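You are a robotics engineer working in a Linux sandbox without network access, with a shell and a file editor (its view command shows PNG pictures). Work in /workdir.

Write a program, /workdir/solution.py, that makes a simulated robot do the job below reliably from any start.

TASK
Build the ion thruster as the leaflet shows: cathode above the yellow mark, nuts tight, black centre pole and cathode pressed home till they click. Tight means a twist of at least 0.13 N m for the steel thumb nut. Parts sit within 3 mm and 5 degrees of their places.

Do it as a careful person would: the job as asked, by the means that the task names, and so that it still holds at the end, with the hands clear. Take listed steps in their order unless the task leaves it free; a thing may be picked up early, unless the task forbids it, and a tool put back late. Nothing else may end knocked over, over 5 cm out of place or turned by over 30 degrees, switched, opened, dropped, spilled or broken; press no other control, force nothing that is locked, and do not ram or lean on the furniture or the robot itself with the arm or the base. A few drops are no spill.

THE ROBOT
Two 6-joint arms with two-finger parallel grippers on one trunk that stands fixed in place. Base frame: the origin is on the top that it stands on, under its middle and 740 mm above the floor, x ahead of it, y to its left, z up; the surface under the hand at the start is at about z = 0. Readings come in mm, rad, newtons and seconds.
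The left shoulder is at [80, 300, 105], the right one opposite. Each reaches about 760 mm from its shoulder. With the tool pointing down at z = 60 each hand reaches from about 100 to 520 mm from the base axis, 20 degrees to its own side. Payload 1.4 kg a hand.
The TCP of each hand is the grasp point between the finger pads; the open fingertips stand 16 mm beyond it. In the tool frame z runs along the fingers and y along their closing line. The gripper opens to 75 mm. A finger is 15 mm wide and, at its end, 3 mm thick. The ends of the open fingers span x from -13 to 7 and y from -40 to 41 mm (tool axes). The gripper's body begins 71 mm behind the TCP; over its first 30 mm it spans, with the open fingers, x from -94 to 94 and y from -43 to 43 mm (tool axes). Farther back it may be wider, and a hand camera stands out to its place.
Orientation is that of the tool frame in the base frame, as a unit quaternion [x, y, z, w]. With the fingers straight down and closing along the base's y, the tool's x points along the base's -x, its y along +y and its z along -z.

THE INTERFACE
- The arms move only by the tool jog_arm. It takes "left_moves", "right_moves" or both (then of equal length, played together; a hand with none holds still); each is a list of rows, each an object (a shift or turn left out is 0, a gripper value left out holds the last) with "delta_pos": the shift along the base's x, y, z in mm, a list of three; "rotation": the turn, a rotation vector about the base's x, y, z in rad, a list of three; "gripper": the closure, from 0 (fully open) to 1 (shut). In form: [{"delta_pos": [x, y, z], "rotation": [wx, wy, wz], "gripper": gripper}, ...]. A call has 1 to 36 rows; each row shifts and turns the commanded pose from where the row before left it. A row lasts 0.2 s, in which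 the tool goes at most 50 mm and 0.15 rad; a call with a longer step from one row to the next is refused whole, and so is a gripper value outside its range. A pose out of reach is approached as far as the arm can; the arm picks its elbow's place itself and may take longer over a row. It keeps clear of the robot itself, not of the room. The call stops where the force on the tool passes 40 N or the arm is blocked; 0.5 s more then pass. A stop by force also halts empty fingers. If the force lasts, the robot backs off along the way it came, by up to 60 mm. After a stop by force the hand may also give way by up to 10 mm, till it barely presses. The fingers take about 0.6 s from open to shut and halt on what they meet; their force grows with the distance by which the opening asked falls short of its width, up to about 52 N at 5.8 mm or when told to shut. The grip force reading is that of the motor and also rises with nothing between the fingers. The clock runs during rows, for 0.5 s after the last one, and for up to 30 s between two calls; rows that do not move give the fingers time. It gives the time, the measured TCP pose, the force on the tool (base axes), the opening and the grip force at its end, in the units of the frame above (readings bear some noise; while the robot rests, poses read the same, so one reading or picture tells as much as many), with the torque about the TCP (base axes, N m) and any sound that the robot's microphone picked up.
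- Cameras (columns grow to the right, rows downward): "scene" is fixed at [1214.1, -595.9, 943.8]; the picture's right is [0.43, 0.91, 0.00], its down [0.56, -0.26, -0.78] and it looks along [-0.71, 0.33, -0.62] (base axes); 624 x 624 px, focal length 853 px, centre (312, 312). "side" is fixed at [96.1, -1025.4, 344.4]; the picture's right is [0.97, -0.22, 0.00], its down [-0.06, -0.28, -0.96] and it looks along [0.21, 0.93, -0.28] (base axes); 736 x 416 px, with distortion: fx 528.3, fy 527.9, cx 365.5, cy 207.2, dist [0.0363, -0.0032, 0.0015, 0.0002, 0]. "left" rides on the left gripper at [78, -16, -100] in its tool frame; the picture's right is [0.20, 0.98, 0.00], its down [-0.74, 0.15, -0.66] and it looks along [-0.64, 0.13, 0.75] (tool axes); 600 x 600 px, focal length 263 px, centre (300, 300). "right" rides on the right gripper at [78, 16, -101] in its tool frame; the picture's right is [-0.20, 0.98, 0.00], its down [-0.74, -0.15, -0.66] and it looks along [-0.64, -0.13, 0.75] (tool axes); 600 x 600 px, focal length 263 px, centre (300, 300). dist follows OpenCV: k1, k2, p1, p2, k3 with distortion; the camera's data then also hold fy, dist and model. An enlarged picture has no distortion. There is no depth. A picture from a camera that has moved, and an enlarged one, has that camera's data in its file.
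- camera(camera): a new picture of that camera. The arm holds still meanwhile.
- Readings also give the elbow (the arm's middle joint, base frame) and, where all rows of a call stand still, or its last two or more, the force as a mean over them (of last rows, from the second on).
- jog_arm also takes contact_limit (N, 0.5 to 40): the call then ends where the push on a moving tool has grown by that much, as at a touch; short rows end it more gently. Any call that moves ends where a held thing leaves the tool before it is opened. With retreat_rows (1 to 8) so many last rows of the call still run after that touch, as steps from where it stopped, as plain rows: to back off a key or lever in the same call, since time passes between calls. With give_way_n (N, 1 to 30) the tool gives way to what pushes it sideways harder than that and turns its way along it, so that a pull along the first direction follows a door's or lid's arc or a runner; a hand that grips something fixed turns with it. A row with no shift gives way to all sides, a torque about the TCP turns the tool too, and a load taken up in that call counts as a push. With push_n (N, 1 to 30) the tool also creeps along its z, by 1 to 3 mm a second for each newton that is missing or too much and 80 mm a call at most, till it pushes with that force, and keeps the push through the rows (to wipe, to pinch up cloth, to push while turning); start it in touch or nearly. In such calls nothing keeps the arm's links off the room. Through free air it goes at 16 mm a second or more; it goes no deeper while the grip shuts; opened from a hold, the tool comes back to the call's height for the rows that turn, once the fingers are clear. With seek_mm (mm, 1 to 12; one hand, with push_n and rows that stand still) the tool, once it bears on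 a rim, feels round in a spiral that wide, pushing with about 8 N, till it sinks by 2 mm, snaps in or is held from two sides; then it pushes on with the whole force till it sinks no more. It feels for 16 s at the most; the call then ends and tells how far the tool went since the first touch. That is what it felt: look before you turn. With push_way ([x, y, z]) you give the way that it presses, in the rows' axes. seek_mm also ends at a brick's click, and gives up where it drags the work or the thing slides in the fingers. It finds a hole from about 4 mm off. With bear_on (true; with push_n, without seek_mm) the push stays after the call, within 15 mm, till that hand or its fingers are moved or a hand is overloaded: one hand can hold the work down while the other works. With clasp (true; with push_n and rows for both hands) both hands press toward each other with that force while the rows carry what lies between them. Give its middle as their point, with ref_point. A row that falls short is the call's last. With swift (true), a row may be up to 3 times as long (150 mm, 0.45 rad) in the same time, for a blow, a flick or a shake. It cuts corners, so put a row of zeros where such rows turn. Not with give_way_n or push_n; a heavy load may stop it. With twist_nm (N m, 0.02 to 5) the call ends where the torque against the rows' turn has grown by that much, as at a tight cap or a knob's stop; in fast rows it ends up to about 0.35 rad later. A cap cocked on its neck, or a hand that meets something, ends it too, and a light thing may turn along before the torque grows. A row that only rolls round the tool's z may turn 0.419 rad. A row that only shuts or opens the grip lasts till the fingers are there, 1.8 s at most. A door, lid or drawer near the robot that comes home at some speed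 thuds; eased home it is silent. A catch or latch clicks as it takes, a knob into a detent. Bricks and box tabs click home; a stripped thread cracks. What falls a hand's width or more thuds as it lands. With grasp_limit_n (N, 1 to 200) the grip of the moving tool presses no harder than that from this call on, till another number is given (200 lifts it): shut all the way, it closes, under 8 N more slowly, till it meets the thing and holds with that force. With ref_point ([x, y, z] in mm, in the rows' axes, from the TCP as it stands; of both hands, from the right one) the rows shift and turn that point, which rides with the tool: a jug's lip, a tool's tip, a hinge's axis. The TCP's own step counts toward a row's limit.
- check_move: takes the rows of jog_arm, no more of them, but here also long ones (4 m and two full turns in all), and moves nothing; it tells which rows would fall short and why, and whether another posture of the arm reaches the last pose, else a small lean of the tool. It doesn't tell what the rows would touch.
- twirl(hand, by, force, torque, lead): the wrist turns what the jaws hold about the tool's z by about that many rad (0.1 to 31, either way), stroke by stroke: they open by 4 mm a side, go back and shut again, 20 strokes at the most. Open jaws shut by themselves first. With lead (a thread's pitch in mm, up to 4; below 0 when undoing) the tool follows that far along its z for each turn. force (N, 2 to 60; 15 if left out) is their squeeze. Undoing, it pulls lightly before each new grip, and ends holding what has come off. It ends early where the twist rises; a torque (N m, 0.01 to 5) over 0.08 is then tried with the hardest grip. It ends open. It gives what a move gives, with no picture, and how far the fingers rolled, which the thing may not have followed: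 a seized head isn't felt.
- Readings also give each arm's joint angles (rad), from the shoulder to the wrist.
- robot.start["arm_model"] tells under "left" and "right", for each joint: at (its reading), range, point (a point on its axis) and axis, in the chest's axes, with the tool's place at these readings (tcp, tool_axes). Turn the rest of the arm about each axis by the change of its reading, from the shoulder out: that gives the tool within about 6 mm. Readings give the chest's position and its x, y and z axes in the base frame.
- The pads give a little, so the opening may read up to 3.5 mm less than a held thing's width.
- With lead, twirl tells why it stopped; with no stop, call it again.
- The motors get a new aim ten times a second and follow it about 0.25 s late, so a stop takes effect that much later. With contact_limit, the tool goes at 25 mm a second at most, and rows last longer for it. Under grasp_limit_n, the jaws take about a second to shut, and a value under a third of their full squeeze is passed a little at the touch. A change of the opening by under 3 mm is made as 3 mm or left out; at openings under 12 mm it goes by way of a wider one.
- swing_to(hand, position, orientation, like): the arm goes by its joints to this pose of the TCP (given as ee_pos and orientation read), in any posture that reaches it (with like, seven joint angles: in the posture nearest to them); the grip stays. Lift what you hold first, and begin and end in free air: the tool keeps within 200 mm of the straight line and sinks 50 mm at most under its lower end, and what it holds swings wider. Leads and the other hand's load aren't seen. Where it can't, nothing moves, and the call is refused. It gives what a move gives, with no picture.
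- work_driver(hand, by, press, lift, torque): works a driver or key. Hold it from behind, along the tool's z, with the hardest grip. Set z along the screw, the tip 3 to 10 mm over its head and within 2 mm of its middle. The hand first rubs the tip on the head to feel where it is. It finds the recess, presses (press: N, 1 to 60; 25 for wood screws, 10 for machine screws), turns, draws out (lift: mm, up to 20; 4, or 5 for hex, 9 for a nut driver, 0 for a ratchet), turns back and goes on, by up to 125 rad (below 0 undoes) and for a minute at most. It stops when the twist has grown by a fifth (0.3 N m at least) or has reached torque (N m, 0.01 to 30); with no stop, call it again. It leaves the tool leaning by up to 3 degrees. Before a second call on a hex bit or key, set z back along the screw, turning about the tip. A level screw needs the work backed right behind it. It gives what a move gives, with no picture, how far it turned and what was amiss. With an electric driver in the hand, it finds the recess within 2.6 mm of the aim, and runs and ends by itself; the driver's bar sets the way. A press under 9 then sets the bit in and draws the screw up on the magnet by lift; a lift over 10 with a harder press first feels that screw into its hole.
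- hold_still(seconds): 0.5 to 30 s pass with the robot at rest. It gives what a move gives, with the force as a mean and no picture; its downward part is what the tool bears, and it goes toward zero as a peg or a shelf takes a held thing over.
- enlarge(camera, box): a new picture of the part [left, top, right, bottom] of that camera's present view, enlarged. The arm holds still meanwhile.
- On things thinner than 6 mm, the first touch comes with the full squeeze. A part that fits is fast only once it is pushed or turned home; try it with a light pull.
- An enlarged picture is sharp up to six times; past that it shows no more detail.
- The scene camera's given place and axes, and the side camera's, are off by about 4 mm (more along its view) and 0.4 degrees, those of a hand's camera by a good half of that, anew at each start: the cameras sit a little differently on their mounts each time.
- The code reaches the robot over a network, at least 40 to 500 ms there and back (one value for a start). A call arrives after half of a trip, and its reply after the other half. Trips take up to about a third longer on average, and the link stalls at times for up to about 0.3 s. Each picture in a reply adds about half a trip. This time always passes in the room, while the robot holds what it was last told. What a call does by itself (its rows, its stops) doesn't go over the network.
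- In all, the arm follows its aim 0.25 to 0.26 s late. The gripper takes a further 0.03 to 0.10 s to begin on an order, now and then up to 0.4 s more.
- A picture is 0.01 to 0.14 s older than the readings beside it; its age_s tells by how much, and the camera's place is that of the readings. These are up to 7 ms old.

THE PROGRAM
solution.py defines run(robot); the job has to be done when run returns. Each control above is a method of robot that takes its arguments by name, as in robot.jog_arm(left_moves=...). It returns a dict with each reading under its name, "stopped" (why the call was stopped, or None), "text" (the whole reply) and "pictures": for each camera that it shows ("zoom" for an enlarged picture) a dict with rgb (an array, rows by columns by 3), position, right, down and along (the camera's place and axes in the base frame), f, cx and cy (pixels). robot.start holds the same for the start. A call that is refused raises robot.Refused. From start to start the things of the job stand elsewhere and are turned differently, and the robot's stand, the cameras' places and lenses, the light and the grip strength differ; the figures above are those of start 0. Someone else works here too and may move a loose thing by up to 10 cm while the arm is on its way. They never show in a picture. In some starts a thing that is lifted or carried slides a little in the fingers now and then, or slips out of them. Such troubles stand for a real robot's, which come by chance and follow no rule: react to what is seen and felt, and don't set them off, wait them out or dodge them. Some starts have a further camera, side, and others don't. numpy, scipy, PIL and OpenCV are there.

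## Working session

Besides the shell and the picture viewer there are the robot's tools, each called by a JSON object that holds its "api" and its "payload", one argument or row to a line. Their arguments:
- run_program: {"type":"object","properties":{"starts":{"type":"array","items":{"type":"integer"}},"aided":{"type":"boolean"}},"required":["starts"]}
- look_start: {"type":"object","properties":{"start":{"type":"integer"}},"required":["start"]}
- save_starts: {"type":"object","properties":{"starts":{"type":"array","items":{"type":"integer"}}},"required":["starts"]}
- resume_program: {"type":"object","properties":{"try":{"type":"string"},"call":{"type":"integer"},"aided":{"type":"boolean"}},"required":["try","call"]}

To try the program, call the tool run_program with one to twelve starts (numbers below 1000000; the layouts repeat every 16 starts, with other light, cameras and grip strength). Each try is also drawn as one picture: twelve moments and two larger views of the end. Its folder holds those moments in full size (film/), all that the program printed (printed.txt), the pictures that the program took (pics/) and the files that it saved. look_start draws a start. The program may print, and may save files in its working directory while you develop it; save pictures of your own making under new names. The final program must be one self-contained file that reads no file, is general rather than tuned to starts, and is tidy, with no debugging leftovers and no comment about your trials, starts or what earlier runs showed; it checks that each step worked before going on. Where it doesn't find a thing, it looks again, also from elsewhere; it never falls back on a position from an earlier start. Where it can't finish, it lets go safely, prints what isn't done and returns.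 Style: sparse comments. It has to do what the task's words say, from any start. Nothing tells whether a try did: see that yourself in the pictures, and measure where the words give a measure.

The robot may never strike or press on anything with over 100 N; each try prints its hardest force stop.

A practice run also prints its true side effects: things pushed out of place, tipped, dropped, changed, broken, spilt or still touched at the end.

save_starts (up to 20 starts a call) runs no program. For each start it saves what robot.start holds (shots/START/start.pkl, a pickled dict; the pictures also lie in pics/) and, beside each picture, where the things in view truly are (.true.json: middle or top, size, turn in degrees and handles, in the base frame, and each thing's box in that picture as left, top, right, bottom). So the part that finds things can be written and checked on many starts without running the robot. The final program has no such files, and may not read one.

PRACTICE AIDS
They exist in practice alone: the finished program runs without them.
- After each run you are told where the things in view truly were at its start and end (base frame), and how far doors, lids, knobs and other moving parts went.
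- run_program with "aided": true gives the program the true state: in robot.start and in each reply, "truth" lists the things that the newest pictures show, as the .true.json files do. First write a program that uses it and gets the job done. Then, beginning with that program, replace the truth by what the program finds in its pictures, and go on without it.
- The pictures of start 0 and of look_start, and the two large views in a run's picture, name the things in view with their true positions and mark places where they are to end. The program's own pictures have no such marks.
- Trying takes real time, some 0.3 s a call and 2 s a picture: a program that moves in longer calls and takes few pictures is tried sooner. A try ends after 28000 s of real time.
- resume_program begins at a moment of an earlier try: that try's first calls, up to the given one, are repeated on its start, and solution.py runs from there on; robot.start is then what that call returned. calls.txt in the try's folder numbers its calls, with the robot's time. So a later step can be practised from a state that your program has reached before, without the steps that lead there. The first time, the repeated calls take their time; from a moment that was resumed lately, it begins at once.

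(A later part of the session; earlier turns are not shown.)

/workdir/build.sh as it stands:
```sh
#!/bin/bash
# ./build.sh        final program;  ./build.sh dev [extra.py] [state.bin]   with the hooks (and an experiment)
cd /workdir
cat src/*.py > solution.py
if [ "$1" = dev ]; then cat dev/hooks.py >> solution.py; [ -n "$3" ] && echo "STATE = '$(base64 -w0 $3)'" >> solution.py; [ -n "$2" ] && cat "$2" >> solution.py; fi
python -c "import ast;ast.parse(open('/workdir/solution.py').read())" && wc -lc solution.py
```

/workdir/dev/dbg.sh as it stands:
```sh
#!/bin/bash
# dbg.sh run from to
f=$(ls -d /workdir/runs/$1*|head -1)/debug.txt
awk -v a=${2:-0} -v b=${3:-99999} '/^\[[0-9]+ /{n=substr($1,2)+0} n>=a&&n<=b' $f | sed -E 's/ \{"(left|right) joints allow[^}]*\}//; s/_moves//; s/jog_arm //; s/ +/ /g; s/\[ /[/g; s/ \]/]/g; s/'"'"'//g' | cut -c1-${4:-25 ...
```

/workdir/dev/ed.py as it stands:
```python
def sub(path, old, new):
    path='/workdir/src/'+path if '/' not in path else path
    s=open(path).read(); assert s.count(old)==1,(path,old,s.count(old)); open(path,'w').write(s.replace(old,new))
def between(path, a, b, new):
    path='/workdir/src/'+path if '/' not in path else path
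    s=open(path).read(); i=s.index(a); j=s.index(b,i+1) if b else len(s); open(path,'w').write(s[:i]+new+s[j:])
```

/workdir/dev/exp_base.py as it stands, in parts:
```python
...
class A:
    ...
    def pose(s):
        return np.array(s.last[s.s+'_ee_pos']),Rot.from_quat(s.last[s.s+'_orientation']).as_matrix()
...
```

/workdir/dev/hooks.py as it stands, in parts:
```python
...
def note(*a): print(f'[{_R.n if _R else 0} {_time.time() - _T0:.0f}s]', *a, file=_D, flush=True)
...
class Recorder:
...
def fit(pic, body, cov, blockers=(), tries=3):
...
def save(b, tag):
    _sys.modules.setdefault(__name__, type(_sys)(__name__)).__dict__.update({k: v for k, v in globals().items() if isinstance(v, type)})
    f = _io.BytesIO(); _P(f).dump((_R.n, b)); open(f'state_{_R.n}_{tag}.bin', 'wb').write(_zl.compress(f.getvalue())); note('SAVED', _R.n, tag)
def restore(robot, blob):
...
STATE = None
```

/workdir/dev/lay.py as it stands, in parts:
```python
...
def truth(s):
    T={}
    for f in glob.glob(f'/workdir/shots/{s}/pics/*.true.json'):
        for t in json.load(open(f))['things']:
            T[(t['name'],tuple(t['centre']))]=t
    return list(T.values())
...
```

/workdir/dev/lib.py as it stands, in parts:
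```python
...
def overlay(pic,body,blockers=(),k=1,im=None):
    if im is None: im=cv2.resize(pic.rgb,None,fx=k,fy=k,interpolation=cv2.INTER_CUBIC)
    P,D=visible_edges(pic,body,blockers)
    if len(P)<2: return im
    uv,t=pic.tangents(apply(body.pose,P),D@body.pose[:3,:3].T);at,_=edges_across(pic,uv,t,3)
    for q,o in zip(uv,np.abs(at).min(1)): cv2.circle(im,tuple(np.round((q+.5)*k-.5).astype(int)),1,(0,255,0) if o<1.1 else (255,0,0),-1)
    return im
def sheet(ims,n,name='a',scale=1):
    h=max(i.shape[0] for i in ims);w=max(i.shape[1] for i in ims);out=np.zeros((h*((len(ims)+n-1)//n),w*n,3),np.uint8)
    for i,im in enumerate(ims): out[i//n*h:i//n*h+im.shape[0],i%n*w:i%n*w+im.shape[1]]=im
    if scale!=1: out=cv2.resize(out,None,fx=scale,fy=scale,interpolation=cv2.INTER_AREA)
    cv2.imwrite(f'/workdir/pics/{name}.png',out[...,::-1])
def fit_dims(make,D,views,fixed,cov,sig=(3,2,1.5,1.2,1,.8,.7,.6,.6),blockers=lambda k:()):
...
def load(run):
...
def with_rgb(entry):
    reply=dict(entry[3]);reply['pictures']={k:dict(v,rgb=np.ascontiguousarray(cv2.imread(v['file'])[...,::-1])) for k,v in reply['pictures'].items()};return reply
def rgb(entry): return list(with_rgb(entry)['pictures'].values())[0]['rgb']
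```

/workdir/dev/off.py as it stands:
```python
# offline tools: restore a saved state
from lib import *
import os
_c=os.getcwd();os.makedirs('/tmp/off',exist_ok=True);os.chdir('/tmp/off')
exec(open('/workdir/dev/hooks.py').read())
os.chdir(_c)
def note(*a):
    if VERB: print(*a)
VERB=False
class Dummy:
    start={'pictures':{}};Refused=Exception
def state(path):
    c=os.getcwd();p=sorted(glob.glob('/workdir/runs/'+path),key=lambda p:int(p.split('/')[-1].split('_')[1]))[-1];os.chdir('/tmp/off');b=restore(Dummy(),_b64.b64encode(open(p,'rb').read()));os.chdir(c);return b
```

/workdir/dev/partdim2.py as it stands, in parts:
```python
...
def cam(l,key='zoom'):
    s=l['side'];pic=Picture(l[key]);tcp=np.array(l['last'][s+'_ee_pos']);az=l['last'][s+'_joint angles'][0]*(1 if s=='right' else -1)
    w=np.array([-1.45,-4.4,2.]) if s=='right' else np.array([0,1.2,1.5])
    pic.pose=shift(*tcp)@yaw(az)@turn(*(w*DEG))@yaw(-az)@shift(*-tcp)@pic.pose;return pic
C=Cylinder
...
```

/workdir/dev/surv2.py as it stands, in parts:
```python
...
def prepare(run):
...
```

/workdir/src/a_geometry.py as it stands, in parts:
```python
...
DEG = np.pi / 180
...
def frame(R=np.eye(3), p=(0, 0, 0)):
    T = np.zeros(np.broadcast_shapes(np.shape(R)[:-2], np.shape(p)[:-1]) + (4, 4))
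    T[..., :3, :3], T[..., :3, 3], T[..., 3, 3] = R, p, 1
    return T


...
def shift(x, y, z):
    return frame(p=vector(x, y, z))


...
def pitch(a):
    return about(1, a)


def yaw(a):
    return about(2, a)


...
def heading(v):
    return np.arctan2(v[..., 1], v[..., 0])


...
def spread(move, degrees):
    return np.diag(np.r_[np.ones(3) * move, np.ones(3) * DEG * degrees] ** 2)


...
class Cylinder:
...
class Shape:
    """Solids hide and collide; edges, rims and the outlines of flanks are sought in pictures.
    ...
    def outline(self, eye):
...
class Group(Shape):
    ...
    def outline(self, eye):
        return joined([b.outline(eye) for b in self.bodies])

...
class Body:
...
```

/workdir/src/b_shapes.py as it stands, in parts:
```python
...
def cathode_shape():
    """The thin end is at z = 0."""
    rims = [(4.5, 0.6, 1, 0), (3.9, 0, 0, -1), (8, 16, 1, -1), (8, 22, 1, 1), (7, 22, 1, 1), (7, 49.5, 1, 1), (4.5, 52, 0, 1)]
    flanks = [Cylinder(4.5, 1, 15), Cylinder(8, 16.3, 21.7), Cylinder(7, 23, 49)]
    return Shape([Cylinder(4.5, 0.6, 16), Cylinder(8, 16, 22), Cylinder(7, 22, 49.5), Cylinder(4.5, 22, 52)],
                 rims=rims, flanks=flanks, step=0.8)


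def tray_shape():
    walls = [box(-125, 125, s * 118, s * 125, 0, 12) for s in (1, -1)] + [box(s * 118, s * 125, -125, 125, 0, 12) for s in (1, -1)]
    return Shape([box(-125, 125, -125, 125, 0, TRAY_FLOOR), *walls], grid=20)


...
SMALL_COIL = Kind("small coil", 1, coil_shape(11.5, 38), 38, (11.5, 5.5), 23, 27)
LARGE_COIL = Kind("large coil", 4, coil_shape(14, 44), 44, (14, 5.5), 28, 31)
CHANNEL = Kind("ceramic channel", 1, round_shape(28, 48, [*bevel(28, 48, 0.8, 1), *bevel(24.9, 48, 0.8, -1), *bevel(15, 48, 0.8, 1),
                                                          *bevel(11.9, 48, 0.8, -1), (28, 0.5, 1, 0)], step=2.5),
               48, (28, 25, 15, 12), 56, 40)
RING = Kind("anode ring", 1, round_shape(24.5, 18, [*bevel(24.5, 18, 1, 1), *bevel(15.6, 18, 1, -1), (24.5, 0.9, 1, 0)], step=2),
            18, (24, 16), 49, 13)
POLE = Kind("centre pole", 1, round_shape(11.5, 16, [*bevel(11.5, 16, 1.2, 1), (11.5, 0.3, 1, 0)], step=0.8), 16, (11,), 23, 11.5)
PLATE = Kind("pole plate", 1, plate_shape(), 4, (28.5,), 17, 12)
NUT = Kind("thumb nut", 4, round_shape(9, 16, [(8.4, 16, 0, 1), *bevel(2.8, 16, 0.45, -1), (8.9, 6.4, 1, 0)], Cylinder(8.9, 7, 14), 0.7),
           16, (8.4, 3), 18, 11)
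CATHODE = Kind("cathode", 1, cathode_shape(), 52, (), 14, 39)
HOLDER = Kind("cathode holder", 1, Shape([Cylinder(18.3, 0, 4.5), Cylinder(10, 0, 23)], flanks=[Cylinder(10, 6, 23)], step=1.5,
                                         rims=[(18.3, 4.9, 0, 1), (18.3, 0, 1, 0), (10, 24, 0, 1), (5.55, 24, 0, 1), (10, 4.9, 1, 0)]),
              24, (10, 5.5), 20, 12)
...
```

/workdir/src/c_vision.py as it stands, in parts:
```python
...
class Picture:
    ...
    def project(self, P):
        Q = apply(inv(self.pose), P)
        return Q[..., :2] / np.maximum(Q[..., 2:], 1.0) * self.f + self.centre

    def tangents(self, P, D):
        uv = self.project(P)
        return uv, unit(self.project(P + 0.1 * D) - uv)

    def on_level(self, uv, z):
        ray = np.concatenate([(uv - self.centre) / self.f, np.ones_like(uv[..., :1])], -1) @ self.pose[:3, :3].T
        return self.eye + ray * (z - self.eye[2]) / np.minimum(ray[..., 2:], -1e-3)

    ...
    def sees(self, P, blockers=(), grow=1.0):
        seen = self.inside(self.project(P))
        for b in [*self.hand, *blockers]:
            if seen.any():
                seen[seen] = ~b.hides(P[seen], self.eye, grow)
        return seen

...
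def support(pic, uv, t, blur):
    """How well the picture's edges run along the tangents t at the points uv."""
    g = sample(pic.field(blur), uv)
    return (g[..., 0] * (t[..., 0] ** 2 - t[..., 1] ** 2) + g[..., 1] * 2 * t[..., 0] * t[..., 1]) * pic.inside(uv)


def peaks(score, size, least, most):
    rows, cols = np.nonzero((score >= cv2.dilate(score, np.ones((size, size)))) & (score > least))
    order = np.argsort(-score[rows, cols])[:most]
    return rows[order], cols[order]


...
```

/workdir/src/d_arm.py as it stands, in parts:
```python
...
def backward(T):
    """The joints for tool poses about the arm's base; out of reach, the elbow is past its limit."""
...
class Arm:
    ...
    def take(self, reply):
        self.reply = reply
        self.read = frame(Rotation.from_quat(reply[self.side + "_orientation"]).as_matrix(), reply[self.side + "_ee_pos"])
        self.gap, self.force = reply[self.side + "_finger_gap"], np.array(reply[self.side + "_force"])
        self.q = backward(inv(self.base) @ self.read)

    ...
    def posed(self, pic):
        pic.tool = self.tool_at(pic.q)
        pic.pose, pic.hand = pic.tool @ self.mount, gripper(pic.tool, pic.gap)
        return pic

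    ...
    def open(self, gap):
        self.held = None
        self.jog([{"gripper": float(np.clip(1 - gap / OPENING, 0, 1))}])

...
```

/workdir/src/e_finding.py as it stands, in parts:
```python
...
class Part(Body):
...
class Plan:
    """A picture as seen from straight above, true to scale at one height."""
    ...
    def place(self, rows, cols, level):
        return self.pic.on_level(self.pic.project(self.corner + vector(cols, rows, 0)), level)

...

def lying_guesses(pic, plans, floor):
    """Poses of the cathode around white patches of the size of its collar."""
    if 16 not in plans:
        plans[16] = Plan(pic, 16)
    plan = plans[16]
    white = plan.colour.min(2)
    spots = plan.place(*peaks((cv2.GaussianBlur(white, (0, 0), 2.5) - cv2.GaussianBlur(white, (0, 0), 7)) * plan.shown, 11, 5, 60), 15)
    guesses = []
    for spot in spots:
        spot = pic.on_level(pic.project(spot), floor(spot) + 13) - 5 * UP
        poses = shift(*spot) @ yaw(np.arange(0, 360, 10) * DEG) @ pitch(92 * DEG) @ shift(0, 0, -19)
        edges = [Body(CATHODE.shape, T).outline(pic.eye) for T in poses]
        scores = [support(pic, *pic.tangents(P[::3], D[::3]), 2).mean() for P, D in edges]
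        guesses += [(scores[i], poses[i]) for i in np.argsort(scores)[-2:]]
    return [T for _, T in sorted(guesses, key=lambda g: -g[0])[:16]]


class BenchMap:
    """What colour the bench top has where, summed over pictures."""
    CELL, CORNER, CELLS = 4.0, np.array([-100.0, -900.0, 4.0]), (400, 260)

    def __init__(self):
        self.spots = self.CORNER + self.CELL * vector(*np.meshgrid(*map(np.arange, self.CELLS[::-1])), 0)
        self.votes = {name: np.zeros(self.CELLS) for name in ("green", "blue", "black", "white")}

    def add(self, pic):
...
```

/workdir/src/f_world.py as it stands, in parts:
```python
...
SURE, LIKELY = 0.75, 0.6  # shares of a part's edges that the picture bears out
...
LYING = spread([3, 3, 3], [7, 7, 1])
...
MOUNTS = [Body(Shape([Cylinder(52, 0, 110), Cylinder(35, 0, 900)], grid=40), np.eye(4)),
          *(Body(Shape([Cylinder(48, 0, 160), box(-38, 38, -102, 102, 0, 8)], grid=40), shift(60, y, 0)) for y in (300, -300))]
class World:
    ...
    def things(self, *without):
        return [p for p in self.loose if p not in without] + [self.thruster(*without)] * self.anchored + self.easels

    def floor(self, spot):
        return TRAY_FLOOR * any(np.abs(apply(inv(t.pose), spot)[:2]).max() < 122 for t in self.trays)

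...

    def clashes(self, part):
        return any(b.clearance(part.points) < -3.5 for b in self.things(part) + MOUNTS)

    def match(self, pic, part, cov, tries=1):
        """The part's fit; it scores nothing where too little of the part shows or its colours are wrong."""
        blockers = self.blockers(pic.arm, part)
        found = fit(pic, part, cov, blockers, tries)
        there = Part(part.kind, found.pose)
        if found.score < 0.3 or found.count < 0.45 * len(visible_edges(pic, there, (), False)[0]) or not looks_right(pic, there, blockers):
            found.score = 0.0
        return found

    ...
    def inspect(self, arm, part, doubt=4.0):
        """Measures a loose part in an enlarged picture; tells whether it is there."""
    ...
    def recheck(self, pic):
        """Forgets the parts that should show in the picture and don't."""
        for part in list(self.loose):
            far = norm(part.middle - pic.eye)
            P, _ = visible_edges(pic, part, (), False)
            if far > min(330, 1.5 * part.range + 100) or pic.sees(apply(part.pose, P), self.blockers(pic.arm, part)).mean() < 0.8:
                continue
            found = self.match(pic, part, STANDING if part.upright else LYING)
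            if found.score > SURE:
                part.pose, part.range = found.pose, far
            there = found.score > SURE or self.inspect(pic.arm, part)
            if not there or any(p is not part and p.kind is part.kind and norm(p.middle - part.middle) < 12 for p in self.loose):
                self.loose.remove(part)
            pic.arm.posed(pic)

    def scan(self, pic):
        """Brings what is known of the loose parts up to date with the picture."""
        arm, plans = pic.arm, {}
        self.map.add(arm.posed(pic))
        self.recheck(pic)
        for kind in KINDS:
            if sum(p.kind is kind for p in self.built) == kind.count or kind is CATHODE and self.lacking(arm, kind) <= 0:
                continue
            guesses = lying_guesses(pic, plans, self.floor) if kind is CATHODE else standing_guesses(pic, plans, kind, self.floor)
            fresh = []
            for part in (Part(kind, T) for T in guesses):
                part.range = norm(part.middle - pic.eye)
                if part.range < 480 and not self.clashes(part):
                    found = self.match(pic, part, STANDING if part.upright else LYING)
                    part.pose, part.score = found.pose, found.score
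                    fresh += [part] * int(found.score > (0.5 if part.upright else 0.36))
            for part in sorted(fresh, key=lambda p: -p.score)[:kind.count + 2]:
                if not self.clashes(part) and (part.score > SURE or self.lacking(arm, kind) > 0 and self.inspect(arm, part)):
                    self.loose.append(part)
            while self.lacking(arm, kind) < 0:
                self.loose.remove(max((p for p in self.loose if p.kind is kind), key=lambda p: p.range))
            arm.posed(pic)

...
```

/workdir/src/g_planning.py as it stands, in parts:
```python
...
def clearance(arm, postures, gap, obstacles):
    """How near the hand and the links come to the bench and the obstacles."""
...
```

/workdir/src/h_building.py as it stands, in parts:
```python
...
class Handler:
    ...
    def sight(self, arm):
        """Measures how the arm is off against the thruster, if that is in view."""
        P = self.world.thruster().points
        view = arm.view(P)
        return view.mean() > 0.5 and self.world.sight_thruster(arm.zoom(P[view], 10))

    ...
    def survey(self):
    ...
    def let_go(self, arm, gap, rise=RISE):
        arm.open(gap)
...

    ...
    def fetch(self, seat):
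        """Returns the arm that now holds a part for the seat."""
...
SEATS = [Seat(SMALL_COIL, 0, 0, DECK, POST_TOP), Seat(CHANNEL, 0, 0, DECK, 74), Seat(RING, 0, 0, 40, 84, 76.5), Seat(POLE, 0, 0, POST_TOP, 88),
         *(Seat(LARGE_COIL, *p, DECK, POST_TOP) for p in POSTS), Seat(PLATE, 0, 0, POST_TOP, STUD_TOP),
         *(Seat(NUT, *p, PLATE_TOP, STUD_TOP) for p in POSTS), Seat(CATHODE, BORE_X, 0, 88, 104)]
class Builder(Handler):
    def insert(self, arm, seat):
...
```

```bash
cd /workdir/dev; python - <<'E'
from ed import *
between('f_world.py','    def clashes','    def match','''    def twinned(self, part):
        return any(p is not part and p.kind is part.kind and norm(p.middle - part.middle) < 12 for p in self.loose)

    def clashes(self, part):
        P = part.points
        return self.twinned(part) or any(b.clearance(P, 0) < -3.5 for b in self.things(part) + MOUNTS)

''')
sub('f_world.py','''            there = found.score > SURE or self.inspect(pic.arm, part)
            if not there or any(p is not part and p.kind is part.kind and norm(p.middle - part.middle) < 12 for p in self.loose):
''','''            if not (found.score > SURE or self.inspect(pic.arm, part)) or self.twinned(part):
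''')
E
cat > prof.py <<'E'
from off import *
import off,cProfile,pstats,lay
NAME={'small coil':SMALL_COIL,'large coil':LARGE_COIL,'ceramic channel':CHANNEL,'anode ring':RING,'pole plate':PLATE,'steel thumb nut':NUT,'centre pole':POLE,'hollow cathode':CATHODE,'cathode holder':HOLDER}
def wides(run,b):
    L=load(run);out=[];arms={a.side:a for a in b.arms}
    for e in L[1:]:
        if e[1]=='jog_arm': a=arms['left' if 'left_moves' in e[2] else 'right'];a.take(e[3])
        elif e[1]=='camera':
            p=Picture(with_rgb(e)['pictures'][a.side]);p.arm,p.gap,p.q,p.n=a,a.gap,backward(inv(a.base)@p.pose@inv(a.given_mount)),e[0];out.append(a.posed(p))
    return out
if __name__=='__main__':
    b=state('011_start0/state*');w=b.world;P=wides('011_start0',b);w.inspect=lambda *a:False;w.recheck=lambda p:None
    w.loose=[p for p in w.loose if p.kind is not CATHODE]
    pr=cProfile.Profile();pr.enable()
    for p in P[1:7]: w.scan(p)
    pr.disable();pstats.Stats(pr).sort_stats('cumtime').print_stats(28)
E
python prof.py | cut -c1-150 | tail -36
```

```text
         19822890 function calls (19822740 primitive calls) in 37.392 seconds

   Ordered by: cumulative time
   List reduced from 316 to 28 due to restriction <28>

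   ncalls  tottime  percall  cumtime  percall filename:lineno(function)
        6    0.007    0.001   37.392    6.232 <string>:88(_scan)
        6    0.010    0.002   37.385    6.231 /workdir/src/f_world.py:139(scan)
        6    0.159    0.027   25.214    4.202 /workdir/src/e_finding.py:125(lying_guesses)
    13896    3.393    0.000   22.695    0.002 /workdir/src/a_geometry.py:187(outline)
    12960    0.169    0.000   22.538    0.002 /workdir/src/a_geometry.py:235(outline)
    95788    2.190    0.000    7.937    0.000 /workdir/src/a_geometry.py:147(circle)
      233    0.004    0.000    7.145    0.031 /workdir/src/f_world.py:92(match)
      233    0.343    0.001    6.663    0.029 /workdir/src/c_vision.py:156(fit)
    79968    1.137    0.000    4.455    0.000 /workdir/src/a_geometry.py:154(line)
   305214    1.360    0.000    4.304    0.000 /workdir/src/a_geometry.py:74(unit)
      227    0.308    0.001    4.027    0.018 /workdir/src/c_vision.py:133(settle)
      608    0.002    0.000    3.739    0.006 /workdir/src/f_world.py:149(<genexpr>)
      506    0.012    0.000    3.734    0.007 /workdir/src/e_finding.py:113(standing_guesses)
   530415    3.122    0.000    3.122    0.000 {method 'reduce' of 'numpy.ufunc' objects}
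      936    0.029    0.000    3.033    0.003 /workdir/src/c_vision.py:113(visible_edges)
       48    0.009    0.000    2.206    0.046 /workdir/src/e_finding.py:59(circles)
      219    0.029    0.000    2.063    0.009 {built-in method builtins.sum}
      144    0.006    0.000    2.028    0.014 /workdir/src/e_finding.py:67(<genexpr>)
       96    2.022    0.021    2.022    0.021 {filter2D}
    13187    0.361    0.000    1.872    0.000 /workdir/src/c_vision.py:84(support)
     1012    0.188    0.000    1.710    0.002 /workdir/src/c_vision.py:51(sees)
19873/19723    0.291    0.000    1.602    0.000 /workdir/src/a_geometry.py:239(hides)
    29782    0.497    0.000    1.449    0.000 /workdir/src/c_vision.py:36(project)
    13797    0.120    0.000    1.385    0.000 /workdir/src/c_vision.py:40(tangents)
       12    0.056    0.005    1.328    0.111 /workdir/src/e_finding.py:48(__init__)
```

```bash
cd /workdir/dev; cat partdim3.py; python - <<'E'
from lib import *
ims=[]
for run,n in (('010_start0',30),('011_start0',31),('011_start0',32)):
    L=load(run);e=[e for e in L if e[0]==n][0];ims.append(rgb(e))
sheet([cv2.resize(ims[0][200:450,0:450],None,fx=3,fy=3,interpolation=cv2.INTER_CUBIC)],1)
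E
```

```text
from lib import *
src=open('partdim2.py').read().split('cov=spread')[0].replace('from lib import *','');exec(src)
def coil(R,H,c,t,ri,ci,rw,b,t0): return Shape([C(rw,0,H-1.5)],rims=[(R-c,H,0,1),(R,H-t,1,0),(ri+ci,H,0,1),(ri,H-ci,-1,1),(R,b,1,0),(rw,t0,1,0)],flanks=[C(rw,3,H-3)],step=1.03)
def cath(r,H,r0,b,z0,z1,rc,zt,rt): return Shape([C(r0,b,z0),C(rc,z0,z1),C(r,z1,zt-1)],rims=[(r0,b,1,0),(rc,z0,1,0),(rc,z1,1,1),(r,zt,1,1),(rt,H,0,1),(r,z1,1,1),(1.2,H,0,1)],flanks=[C(r0,1,z0-1),C(rc,z0+.3,z1-.3),C(r,z1+1,zt-1)],step=.53)
cov=spread(5,1.5);ims=[]
for make,D,ix,pose,fixed in (
 (coil,dict(R=14,H=44,c=.3,t=1.2,ri=5.2,ci=1,rw=13.7,b=.2,t0=1.5),(14,15),shift(403,113,4),['R','H']),
 (coil,dict(R=11.5,H=38,c=.3,t=1.2,ri=5.2,ci=1,rw=11.2,b=.2,t0=1.5),(16,17),shift(406,188,4),['R','H']),
 (cath,dict(r=7,H=52,r0=5,b=.6,z0=16,z1=22,rc=8,zt=49.5,rt=4.5),(12,13),shift(272,-137,8)@yaw(188*DEG)@turn(0,92*DEG,0)@shift(0,0,-26),['H','rc']),
 ):
    V=[]
    for i in ix:
        pic=cam(L[i]);f=fit(pic,Body(make(**D),pose),cov,tries=6);V.append((pic,f.pose))
    sh,ps=fit_dims(make,D,V,fixed,spread(2,1))
    print('    ',[ (p[:3,3]-pose[:3,3],(p[:3,2]-pose[:3,2])/DEG) for p in ps][:2])
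    ims+=[overlay(V[k][0],Body(sh,ps[k])) for k in (0,1)]
sheet(ims,3)
```

View /workdir/pics/a.png

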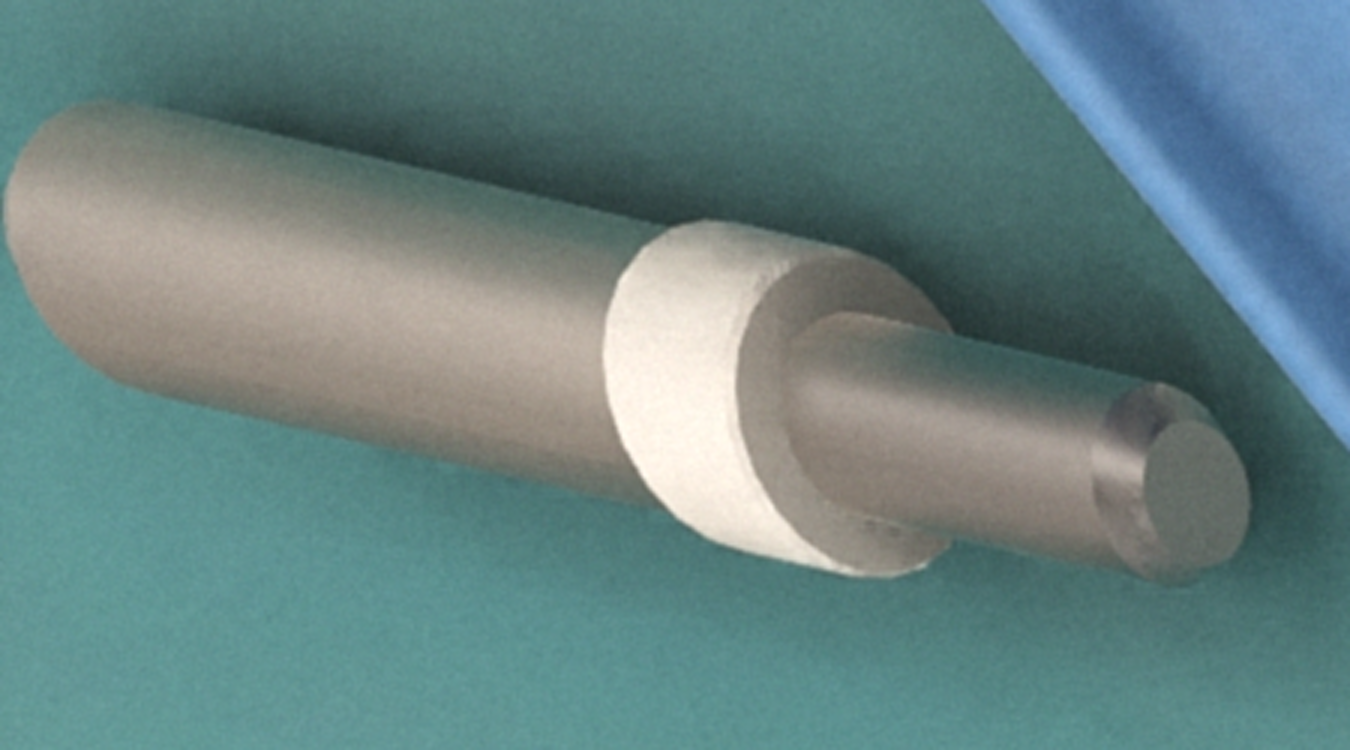

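```bash
cd /workdir/dev; cat > partdim4.py <<'E'
from lib import *
src=open('partdim2.py').read().split('cov=spread')[0].replace('from lib import *','');exec(src)
def cath(r,H,r0,b,re,z0,z1,rc,zt,rt): return Shape([C(r0,b,z0),C(rc,z0,z1),C(r,z1,zt-.1)],rims=[(r0,b,1,0),(re,0,0,-1),(rc,z0,1,0),(rc,z1,1,0),(r,zt,1,0),(rt,H,0,1),(r,z1,1,1)],flanks=[C(r0,2,z0-1),C(rc,z0+.3,z1-.3),C(r,z1+1,zt-1)],step=.53)
D=dict(r=7,H=52,r0=5,b=1.5,re=3.5,z0=16,z1=22,rc=8,zt=49.5,rt=4.5);V=[]
for i in (12,13):
    pic=cam(L[i]);f=fit(pic,Body(cath(**D),shift(272,-137,8)@yaw(188*DEG)@pitch(92*DEG)@shift(0,0,-26)),spread(5,1.5),tries=6);V.append((pic,f.pose))
for run,n in (('010_start0',30),('011_start0',32)):
    e=[e for e in load(run) if e[0]==n][0];pic=Picture(with_rgb(e)['pictures']['zoom'])
    fs=[fit(pic,Body(cath(**D),shift(299+dx,-542+dy,8)@yaw(-115*DEG)@pitch(92*DEG)@shift(0,0,-26)),spread(5,3),tries=3) for dx in(-12,0,12) for dy in(-12,0,12)];f=max(fs,key=lambda f:f.score*(f.count>200));print(f.score,f.count);V.append((pic,f.pose))
sh,ps=fit_dims(cath,D,V,['H','rc'],spread(2,1))
sheet([overlay(V[k][0],Body(sh,ps[k])) for k in range(4)],2)
E
python partdim4.py
```

```text
Traceback (most recent call last):
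  File "/workdir/dev/partdim4.py", line 6, in <module>
    pic=cam(L[i]);f=fit(pic,Body(cath(**D),shift(272,-137,8)@yaw(188*DEG)@pitch(92*DEG)@shift(0,0,-26)),spread(5,1.5),tries=6);V.append((pic,f.pose))
  File "<string>", line 6, in cam
NameError: name 'turn' is not defined
```

View /workdir/pics/a.png

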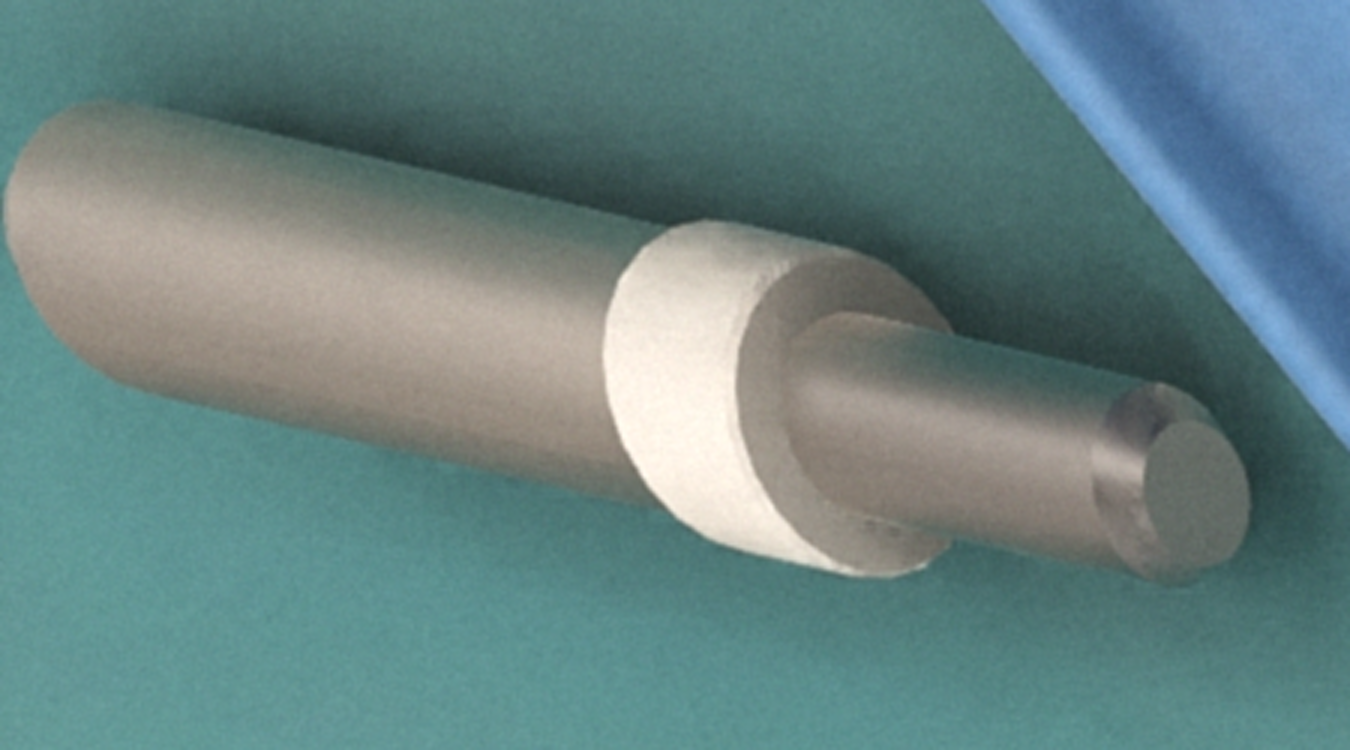

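```bash
cd /workdir/dev; echo "def turn(x,y,z): return nudge(np.array([0,0,0,x,y,z],float))" >> lib.py; python partdim4.py
```

```text
0.8244047619047619 336
0.8233438485804416 317
{'r': 7.09, 'H': 52.0, 'r0': 5.12, 'b': 1.35, 're': 3.67, 'z0': 15.86, 'z1': 21.97, 'rc': 8.0, 'zt': 49.4, 'rt': 4.58} [0.8  0.89 0.89 0.89]
```

View /workdir/pics/a.png

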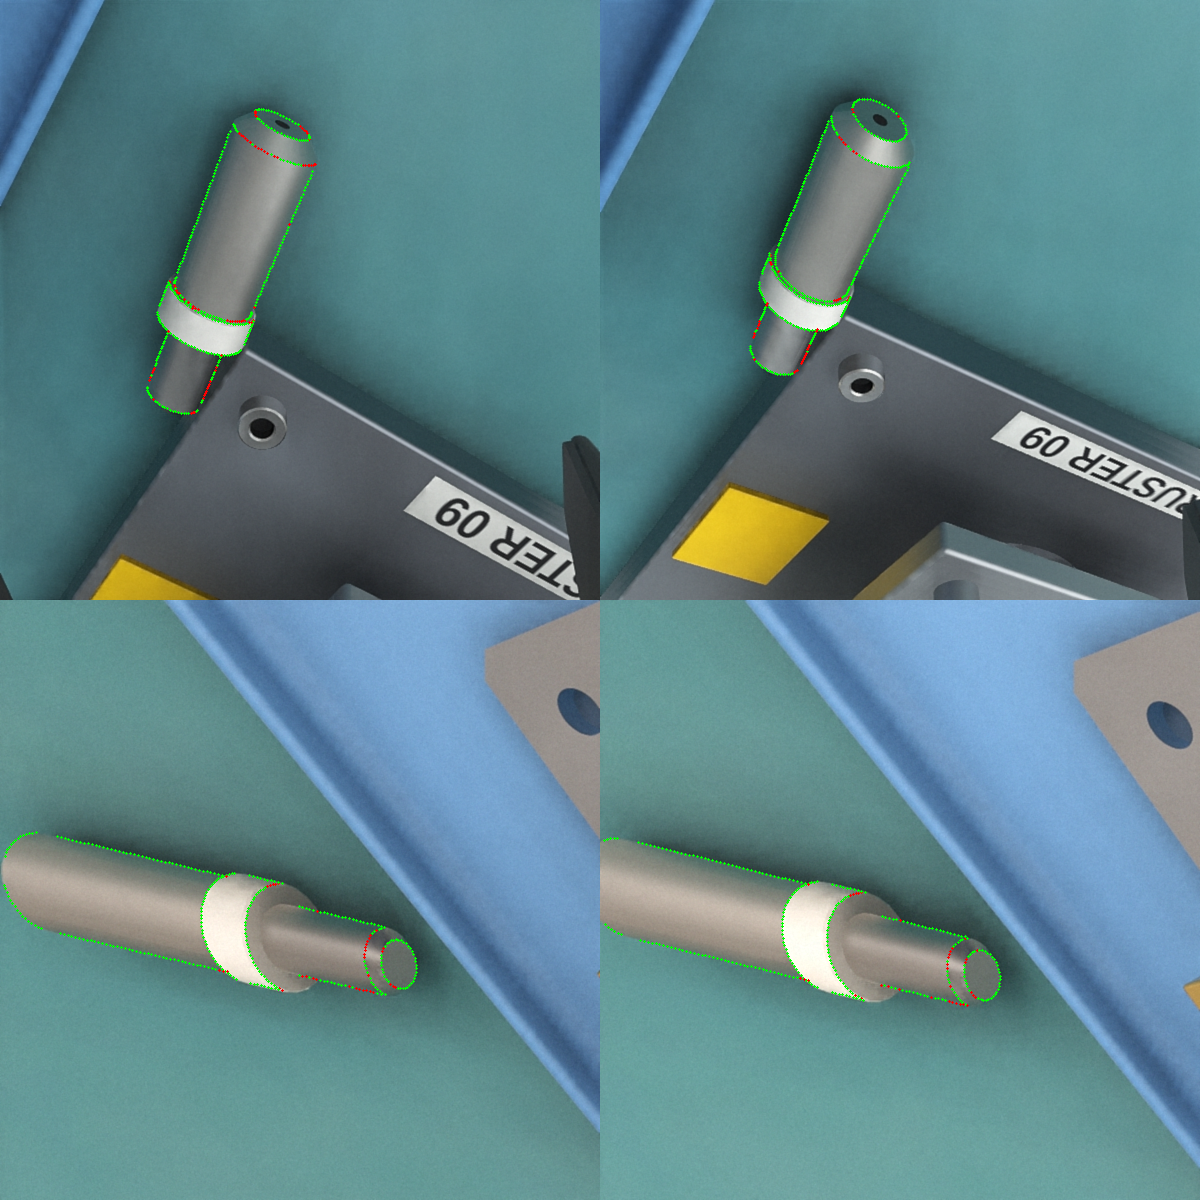

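```bash
cd /workdir/dev; python - <<'E'
from ed import *
between('b_shapes.py','    rims = [(4.5, 0.6','def tray_shape','''    rims = [(3.6, 0, 0, -1), (5.05, 1.4, 1, 0), (8, 16, 1, 0), (8, 22, 1, 0), (7.05, 49.5, 1, 0), (4.55, 52, 0, 1)]
    flanks = [Cylinder(5.05, 2, 15), Cylinder(8, 16.3, 21.7), Cylinder(7.05, 23, 49)]
    return Shape([Cylinder(5, 1.4, 16), Cylinder(8, 16, 22), Cylinder(7, 22, 49.4), Cylinder(3.5, 0, 52)],
                 rims=rims, flanks=flanks, step=0.8)


''')
between('e_finding.py','def lying_guesses','class BenchMap','''def lying_guesses(pic, plans, floor):
    """Poses of the cathode around white patches of the size of its collar."""
    if 16 not in plans:
        plans[16] = Plan(pic, 16)
    plan = plans[16]
    white = plan.colour.min(2)
    spots = plan.place(*peaks((cv2.GaussianBlur(white, (0, 0), 2.5) - cv2.GaussianBlur(white, (0, 0), 7)) * plan.shown, 11, 5, 80), 15)
    spots = np.array([pic.on_level(pic.project(s), floor(s) + 8) for s in spots]).reshape(-1, 1, 3)
    poses = frame(p=spots) @ yaw(np.arange(0, 360, 6) * DEG) @ pitch(92 * DEG) @ shift(0, 0, -19)
    poses = poses @ yaw(heading(inv(poses) @ np.r_[pic.eye, 1]))
    P, D = (a[::2] for a in CATHODE.shape.outline(np.array([300.0, 0.0, 26.0])))
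    R = np.swapaxes(poses[..., :3, :3], -1, -2)
    scores = support(pic, *pic.tangents(P @ R + poses[..., None, :3, 3], D @ R), 2).mean(-1)
    best = scores.argmax(1)
    for i in np.argsort(-scores.max(1))[:6]:
        yield from (poses[i, best[i]], poses[i, best[i] - 30])


''')
E
cat > cath.py <<'E'
from surv2 import *
import io,contextlib
for run in sys.argv[1:]:
    with contextlib.redirect_stdout(io.StringIO()): w,arms,pics=prepare(run)
    c=[np.array(t['centre']) for t in lay.truth(int(run)) if 'hollow' in t['name']][0];out=[]
    for p in pics[:6]:
        p.arm.posed(p);t=time.time();T,F=[0],[0]
        for G in lying_guesses(p,{},w.floor):
            q=Part(CATHODE,G)
            if norm(q.middle-p.eye)>480 or w.clashes(q): continue
            f=w.match(p,q,LYING);q.pose=f.pose;(T if norm((q.middle-c)[:2])<14 else F).append(f.score)
        vis=p.sees(c+np.array([[0,0,8.],[12,12,8],[-12,-12,8]])).all()
        out.append(f"{'v' if vis else '-'}{norm(c-p.eye):.0f} {max(T):.2f}/{max(F):.2f}")
    print(run,' | '.join(out),round(time.time()-t,1))
E
python cath.py 0 1 2 4 6 7 11 12
```

```text
0 -336 0.00/0.00 | -366 0.00/0.00 | v372 0.46/0.00 | -447 0.00/0.00 | -429 0.00/0.00 | -484 0.00/0.00 0.5
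1 -564 0.00/0.49 | -524 0.00/0.00 | v433 0.00/0.45 | v484 0.00/0.38 | -570 0.00/0.00 | -582 0.00/0.00 0.4
2 v414 0.00/0.39 | -449 0.00/0.34 | -448 0.00/0.00 | -543 0.00/0.00 | -524 0.00/0.00 | -597 0.00/0.00 0.4
4 -390 0.00/0.00 | -362 0.00/0.00 | v299 0.00/0.40 | v357 0.51/0.48 | -409 0.00/0.43 | -431 0.00/0.00 0.3
6 -250 0.00/0.00 | -253 0.71/0.42 | -297 0.00/0.00 | -325 0.00/0.00 | -280 0.00/0.46 | -333 0.00/0.00 0.3
7 -323 0.00/0.32 | v287 0.64/0.35 | -274 0.00/0.38 | v266 0.54/0.00 | v297 0.57/0.38 | v286 0.00/0.36 0.3
11 v345 0.58/0.45 | v366 0.37/0.43 | v349 0.55/0.00 | -438 0.00/0.00 | v443 0.44/0.52 | -500 0.00/0.32 0.3
12 v298 0.58/0.00 | v340 0.00/0.40 | -373 0.00/0.00 | -445 0.00/0.36 | -401 0.00/0.45 | -470 0.00/0.00 0.3
```

```bash
cd /workdir/dev; python - <<'E'
from ed import *
sub('f_world.py','(0.5 if part.upright else 0.36)','(0.55 if part.upright else 0.4)')
sub('f_world.py','[:kind.count + 2]:','[:kind.count + 1]:')
E
cat > exp3.py <<'E'
def run(robot):
    try:
        if STATE: b = restore(robot, STATE)
        else:
            b = Builder(Recorder(robot)); b.survey(); save(b, 'survey')
        w = b.world
        for seat in SEATS[len(w.built):4]:
            for k in range(3):
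                try: arm = b.fetch(seat); break
                except Trouble: pass
            part = arm.held
            stance, z = b.insert(arm, seat)
            b.let_go(arm, stance.gap, 30)
            part.pose = seat.pose; w.built.append(part)
            b.sight(arm); save(b, 'built')
    except Exception:
        note(_tb.format_exc()); print(_tb.format_exc()[-300:])
E
cd ..; ./build.sh dev dev/exp3.py
```

```text
 1643 76692 solution.py
```

{"api": "run_program", "payload": {
  "starts": [0]
}}

```text
start 0: the program ran to its end; ended at 147 s after 98 calls; force stops 0; side effects: none; picture: runs/012_start0/film.png
truly, at the start (base frame, mm): small coil middle [337.0, 168.0, 23.0], turned -63.0 degrees; ceramic channel middle [196.0, -317.0, 28.0], turned -86.0 degrees; anode ring middle [332.0, -302.0, 13.0], turned -86.0 degrees; large coil middle [303.0, 235.0, 26.0], turned -63.0 degrees; large coil middle [371.0, 101.0, 26.0], turned -63.0 degrees; large coil middle [386.0, 237.0, 26.0], turned -63.0 degrees; large coil middle [422.0, 166.0, 26.0], turned -63.0 degrees; pole plate middle [322.0, -426.0, 16.0], turned -86.0 degrees; steel thumb nut middle [232.0, 203.0, 12.0], turned -63.0 degrees; steel thumb nut middle [256.0, 156.0, 12.0], turned -63.0 degrees; steel thumb nut middle [279.0, 110.0, 12.0], turned -63.0 degrees; steel thumb nut middle [302.0, 63.0, 12.0], turned -63.0 degrees; centre pole middle [198.0, -399.0, 12.0], turned -86.0 degrees; hollow cathode middle [299.0, -542.0, 8.0], turned -25.0 degrees; black kit tray middle [337.0, 168.0, 6.0], turned -63.0 degrees; blue kit tray middle [269.0, -384.0, 6.0], turned -86.0 degrees
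truly, at the end (base frame, mm): small coil middle [347.0, -105.0, 57.0], turned -103.0 degrees; ceramic channel middle [196.0, -317.0, 28.0], turned -86.0 degrees; anode ring middle [332.0, -302.0, 13.0], turned -86.0 degrees; large coil middle [303.0, 235.0, 26.0], turned -63.0 degrees; large coil middle [371.0, 101.0, 26.0], turned -63.0 degrees; large coil middle [386.0, 237.0, 26.0], turned -63.0 degrees; large coil middle [422.0, 166.0, 26.0], turned -63.0 degrees; pole plate middle [322.0, -426.0, 16.0], turned -86.0 degrees; steel thumb nut middle [232.0, 203.0, 12.0], turned -63.0 degrees; steel thumb nut middle [256.0, 156.0, 12.0], turned -63.0 degrees; steel thumb nut middle [279.0, 110.0, 12.0], turned -63.0 degrees; steel thumb nut middle [302.0, 63.0, 12.0], turned -63.0 degrees; centre pole middle [198.0, -399.0, 12.0], turned -86.0 degrees; hollow cathode middle [299.0, -542.0, 8.0], turned -25.0 degrees; black kit tray middle [337.0, 168.0, 6.0], turned -63.0 degrees; blue kit tray middle [269.0, -384.0, 6.0], turned -86.0 degrees
^^^^^^^^^^^^^^^^^^^^^
  File "solution.py", line 725, in follow
    if not self.jog(self.rows(postures, step), **options):
           ~~~~~~~~^^^^^^^^^^^^^^^^^^^^^^^^^^^^^^^^^^^^^^
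  File "solution.py", line 710, in jog
    raise Lost(part)
<run_path>.Lost: the small coil slipped out of the fingers
```

```bash
cd /workdir; dev/dbg.sh 012 0 62 | grep scan | cut -c1-200;  dev/dbg.sh 012 63 | grep -v '^ '
```

```text
[22 25s] scan 5.2s + [anode ring@[332. -302. 9.] 0.81, large coil@[370. 100. 23.] 0.94, thumb nut@[302. 63. 8.] 0.81, thumb nut@[280. 111. 8.] 0.81, thumb nut@[256. 158. 8.] 0.74] - []
[25 29s] scan 1.9s + [] - []
[29 36s] scan 3.0s + [pole plate@[323. -425. 13.] 0.95, ceramic channel@[196. -316. 25.] 0.81, cathode holder@[205. -470. 8.] 0.92, centre pole@[200. -401. 5.] 0.80] - []
[33 44s] scan 4.2s + [cathode@[300. -543. 4.] 0.87] - []
[36 48s] scan 2.7s + [] - []
[38 53s] scan 1.6s + [] - []
[50 75s] scan 1.5s + [large coil@[304. 235. 22.] 0.86, large coil@[423. 166. 21.] 0.84, large coil@[387. 238. 21.] 0.82, small coil@[337. 168. 20.] 0.79, thumb nut@[234. 203. 6.] 0.80] - []
[53 80s] scan 1.6s + [] - []
[56 86s] scan 2.8s + [] - []
[58 91s] scan 1.7s + [] - []
[60 95s] scan 1.7s + [] - []
[62 100s] scan 1.6s + [] - []
[63 108s] {right: 36} [368.5 126. 148.6] F [-0.7 -1.5 -0.7] M [-0.06 -0.02 -0.03] gap 75.1 
[64 109s] {right: 3} [322.3 172.9 150.7] F [-0.4 1.1 0.6] M [-0.02 0. -0.03] gap 75.1 
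[65 112s] scan 1.8s + [] - []
[65 112s] grasp right small coil@[340. 171. 22.] [-4.9 0. 38. 0. 156. 0.] opt(cost=0.00 above=[1.05 0.92 0.67 1.07 -0.01 0.03] gap=37.00)
[66 113s] {right: 1} [321.7 173.5 150.1] F [0.4 -1.3 -0.9] M [0. 0.01 0.01] gap 37.1 
[67 114s] {right: 3} [329.3 176.2 84.1] F [-2.3 -4.5 -1.7] M [0.02 0. -0.01] gap 37.1 
[68 115s] fit inspect match small coil 0.73/238 [-0.75 -0.51 0.03 -0.11 -1.22 0.] at [340.6 170.7 4.] f=1385
[68 115s] fit inspect match small coil 0.73/238 [-0.75 -0.51 0.04 -0.11 -1.23 0.] at [340.6 170.7 4.] f=1385
[69 116s] {right: 3, contact_limit: 12} [329.7 175.6 55.5] F [1.1 0.9 1.4] M [-0.03 -0.02 -0.04] gap 37.1 
[70 117s] fit inspect match small coil 0.69/236 [0.14 0.05 0.03 0.05 -0.19 0.] at [340.2 170.3 3.9] f=1410
[70 117s] fit inspect match small coil 0.70/236 [0.14 0.04 0.03 0.04 -0.18 0.] at [340.2 170.3 3.9] f=1410
[71 118s] {right: 1, contact_limit: 12} [329. 176. 54.8] F [-0.7 -1. -0.2] M [-0.05 0.02 0.] gap 37.1 
[72 118s] {right: 1, contact_limit: 12} [329. 175.7 54.5] F [-0.2 0.3 -0.5] M [-0.03 0.03 0.01] gap 37.1 
[73 120s] {right: 3, grasp_limit_n: 200} [328.9 176. 53.7] F [-1.6 -1.6 1.] M [0.01 0. -0.04] gap 22.0 
[74 121s] {right: 3} [328.7 173.5 84.2] F [-1.1 -1.6 -2.5] M [0.04 -0.03 0.04] gap 22.0 
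[74 121s] fetch -> right
[74 121s] insert right seat small coil[0. 0. 36.]
[74 121s] bring right .
[75 125s] {right: 15} [340.6 -101.4 163.9] F [0.9 1. 0.3] M [0.01 -0.03 -0.03] gap 22.0 
[76 126s] fit sight_thruster measure thruster 0.86/570 [1.03 0.98 0.38 -0.09 0.02 -0.27] at [348.2 -104.9 0.4] f=481
[77 128s] fit bring check_hold small coil 0.78/176 [0.34 -0.07 -0.19 -0.17 -0.07 0.07] at [346.6 -103.4 116.8] f=1214
[77 128s] bring -> opt(cost=0.00 above=[0.61 0.02 1.72 0.94 0.02 0.1] gap=31.00)
[78 129s] {right: 1} [342.5 -101.8 153.4] F [-1.3 -0.3 -2.3] M [0.05 -0.01 0.02] gap 22.0 
[79 131s] {right: 2, contact_limit: 12} [341. -101.2 130.2] F [-0.8 -0.4 -0.7] M [0.02 0. 0.02] gap 22.0 
[80 131s] {right: 1, contact_limit: 12} [342.3 -100.3 129.4] F [-0.5 0.3 -1.] M [-0.01 0. 0.01] gap 22.0 
[81 132s] {right: 1, contact_limit: 12} [342.7 -100.9 129.6] F [1.8 0.7 0.] M [0.02 0.01 0.03] gap 22.0 
[82 133s] {right: 1, contact_limit: 12} [343.1 -100.6 130.5] F [-1.6 0.2 -1.6] M [-0.01 0. -0.04] gap 22.0 
[83 134s] fit sight_thruster measure thruster 0.94/180 [0.01 0.46 -0.19 0.18 -0.08 0.05] at [347.8 -104.1 -0.2] f=867
[83 134s] fit insert check_hold small coil 0.81/176 [0.12 -0.02 -0.15 0.06 0.23 0.02] at [348. -104.1 84.] f=867
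[84 135s] {right: 1} [342.1 -100.9 129.6] F [0.8 0.5 -1.] M [0.04 0.03 0.01] gap 22.0 
[85 136s] {right: 1} [342.2 -100.7 129.4] F [-0.7 0. 0.2] M [0.02 0.03 -0.01] gap 22.0 
[86 137s] fit sight_thruster measure thruster 0.93/187 [-0.58 -0.5 -0.1 0.03 -0.06 0.15] at [346.9 -103.6 -0.1] f=867
[86 137s] fit insert check_hold small coil 0.83/176 [0.01 -0.03 -0.01 -0.03 -0.02 -0.01] at [347.6 -104.9 83.2] f=867
[87 138s] {right: 1} [340.1 -101. 128.4] F [1.4 1.1 -1.4] M [0.01 0.01 -0.01] gap 22.0 
[88 139s] {right: 1} [341.7 -100.3 128.5] F [-1. -0.4 -1.5] M [-0.02 0. -0.01] gap 22.0 
[89 139s] {right: 1} [342.1 -99.1 130.1] F [0.2 0.4 -0.6] M [0. 0.01 0.02] gap 22.0 
[90 140s] {right: 1} [342.2 -100.1 129.6] F [1.2 0.5 -0.6] M [0. 0. 0.02] gap 22.0 
[91 141s] fit sight_thruster measure thruster 0.94/182 [0.47 0.24 -0.13 0.04 -0.05 -0.14] at [347.6 -104.6 -0.1] f=867
[91 141s] fit insert check_hold small coil 0.82/176 [-0.02 0.02 0.02 0. 0. 0.] at [347.3 -103.4 83.3] f=867
[92 142s] {right: 1} [341.1 -101.4 128.8] F [1.3 0.7 -1.1] M [-0.03 -0.01 -0.03] gap 22.0 
[93 143s] {right: 1} [341.6 -101.2 128.9] F [-1.5 -1.5 -1.2] M [0. -0.03 0.04] gap 22.0 
[94 144s] {right: 1} [342.1 -100.8 128.9] F [0.3 0.9 -0.4] M [-0.02 0.02 0.04] gap 22.0 
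[95 145s] {right: 1} [342.4 -100.9 129.4] F [-1.6 -1.5 -2.8] M [0.03 -0.03 0.03] gap 22.0 
[96 145s] fit sight_thruster measure thruster 0.94/182 [0.1 0.47 0.01 0.05 -0. -0.09] at [347.7 -104.3 0.] f=867
[96 146s] fit insert check_hold small coil 0.85/176 [0.02 0.01 -0.01 0.1 0.01 0.03] at [347.3 -103.9 83.4] f=867
[97 147s] {right: 4, contact_limit: 8} [341.5 -99.9 123.8] F [0.3 0.7 -0.3] M [-0.01 0.02 0.05] gap 22.0 
[98 148s] {right: 9, contact_limit: 8} [340.9 -99.8 112.4] F [-1. -0.4 -0.5] M [-0.06 -0.01 0.02] gap 0.0 {stopped: stopped in row 4 (right hand): the held thing left the tool; the commanded pose is now the measured one, stopped in row 4 (right hand)
[98 148s] insert TROUBLE the small coil slipped out of the fingers
[98 148s] Traceback (most recent call last):
<run_path>.Lost: the small coil slipped out of the fingers
```

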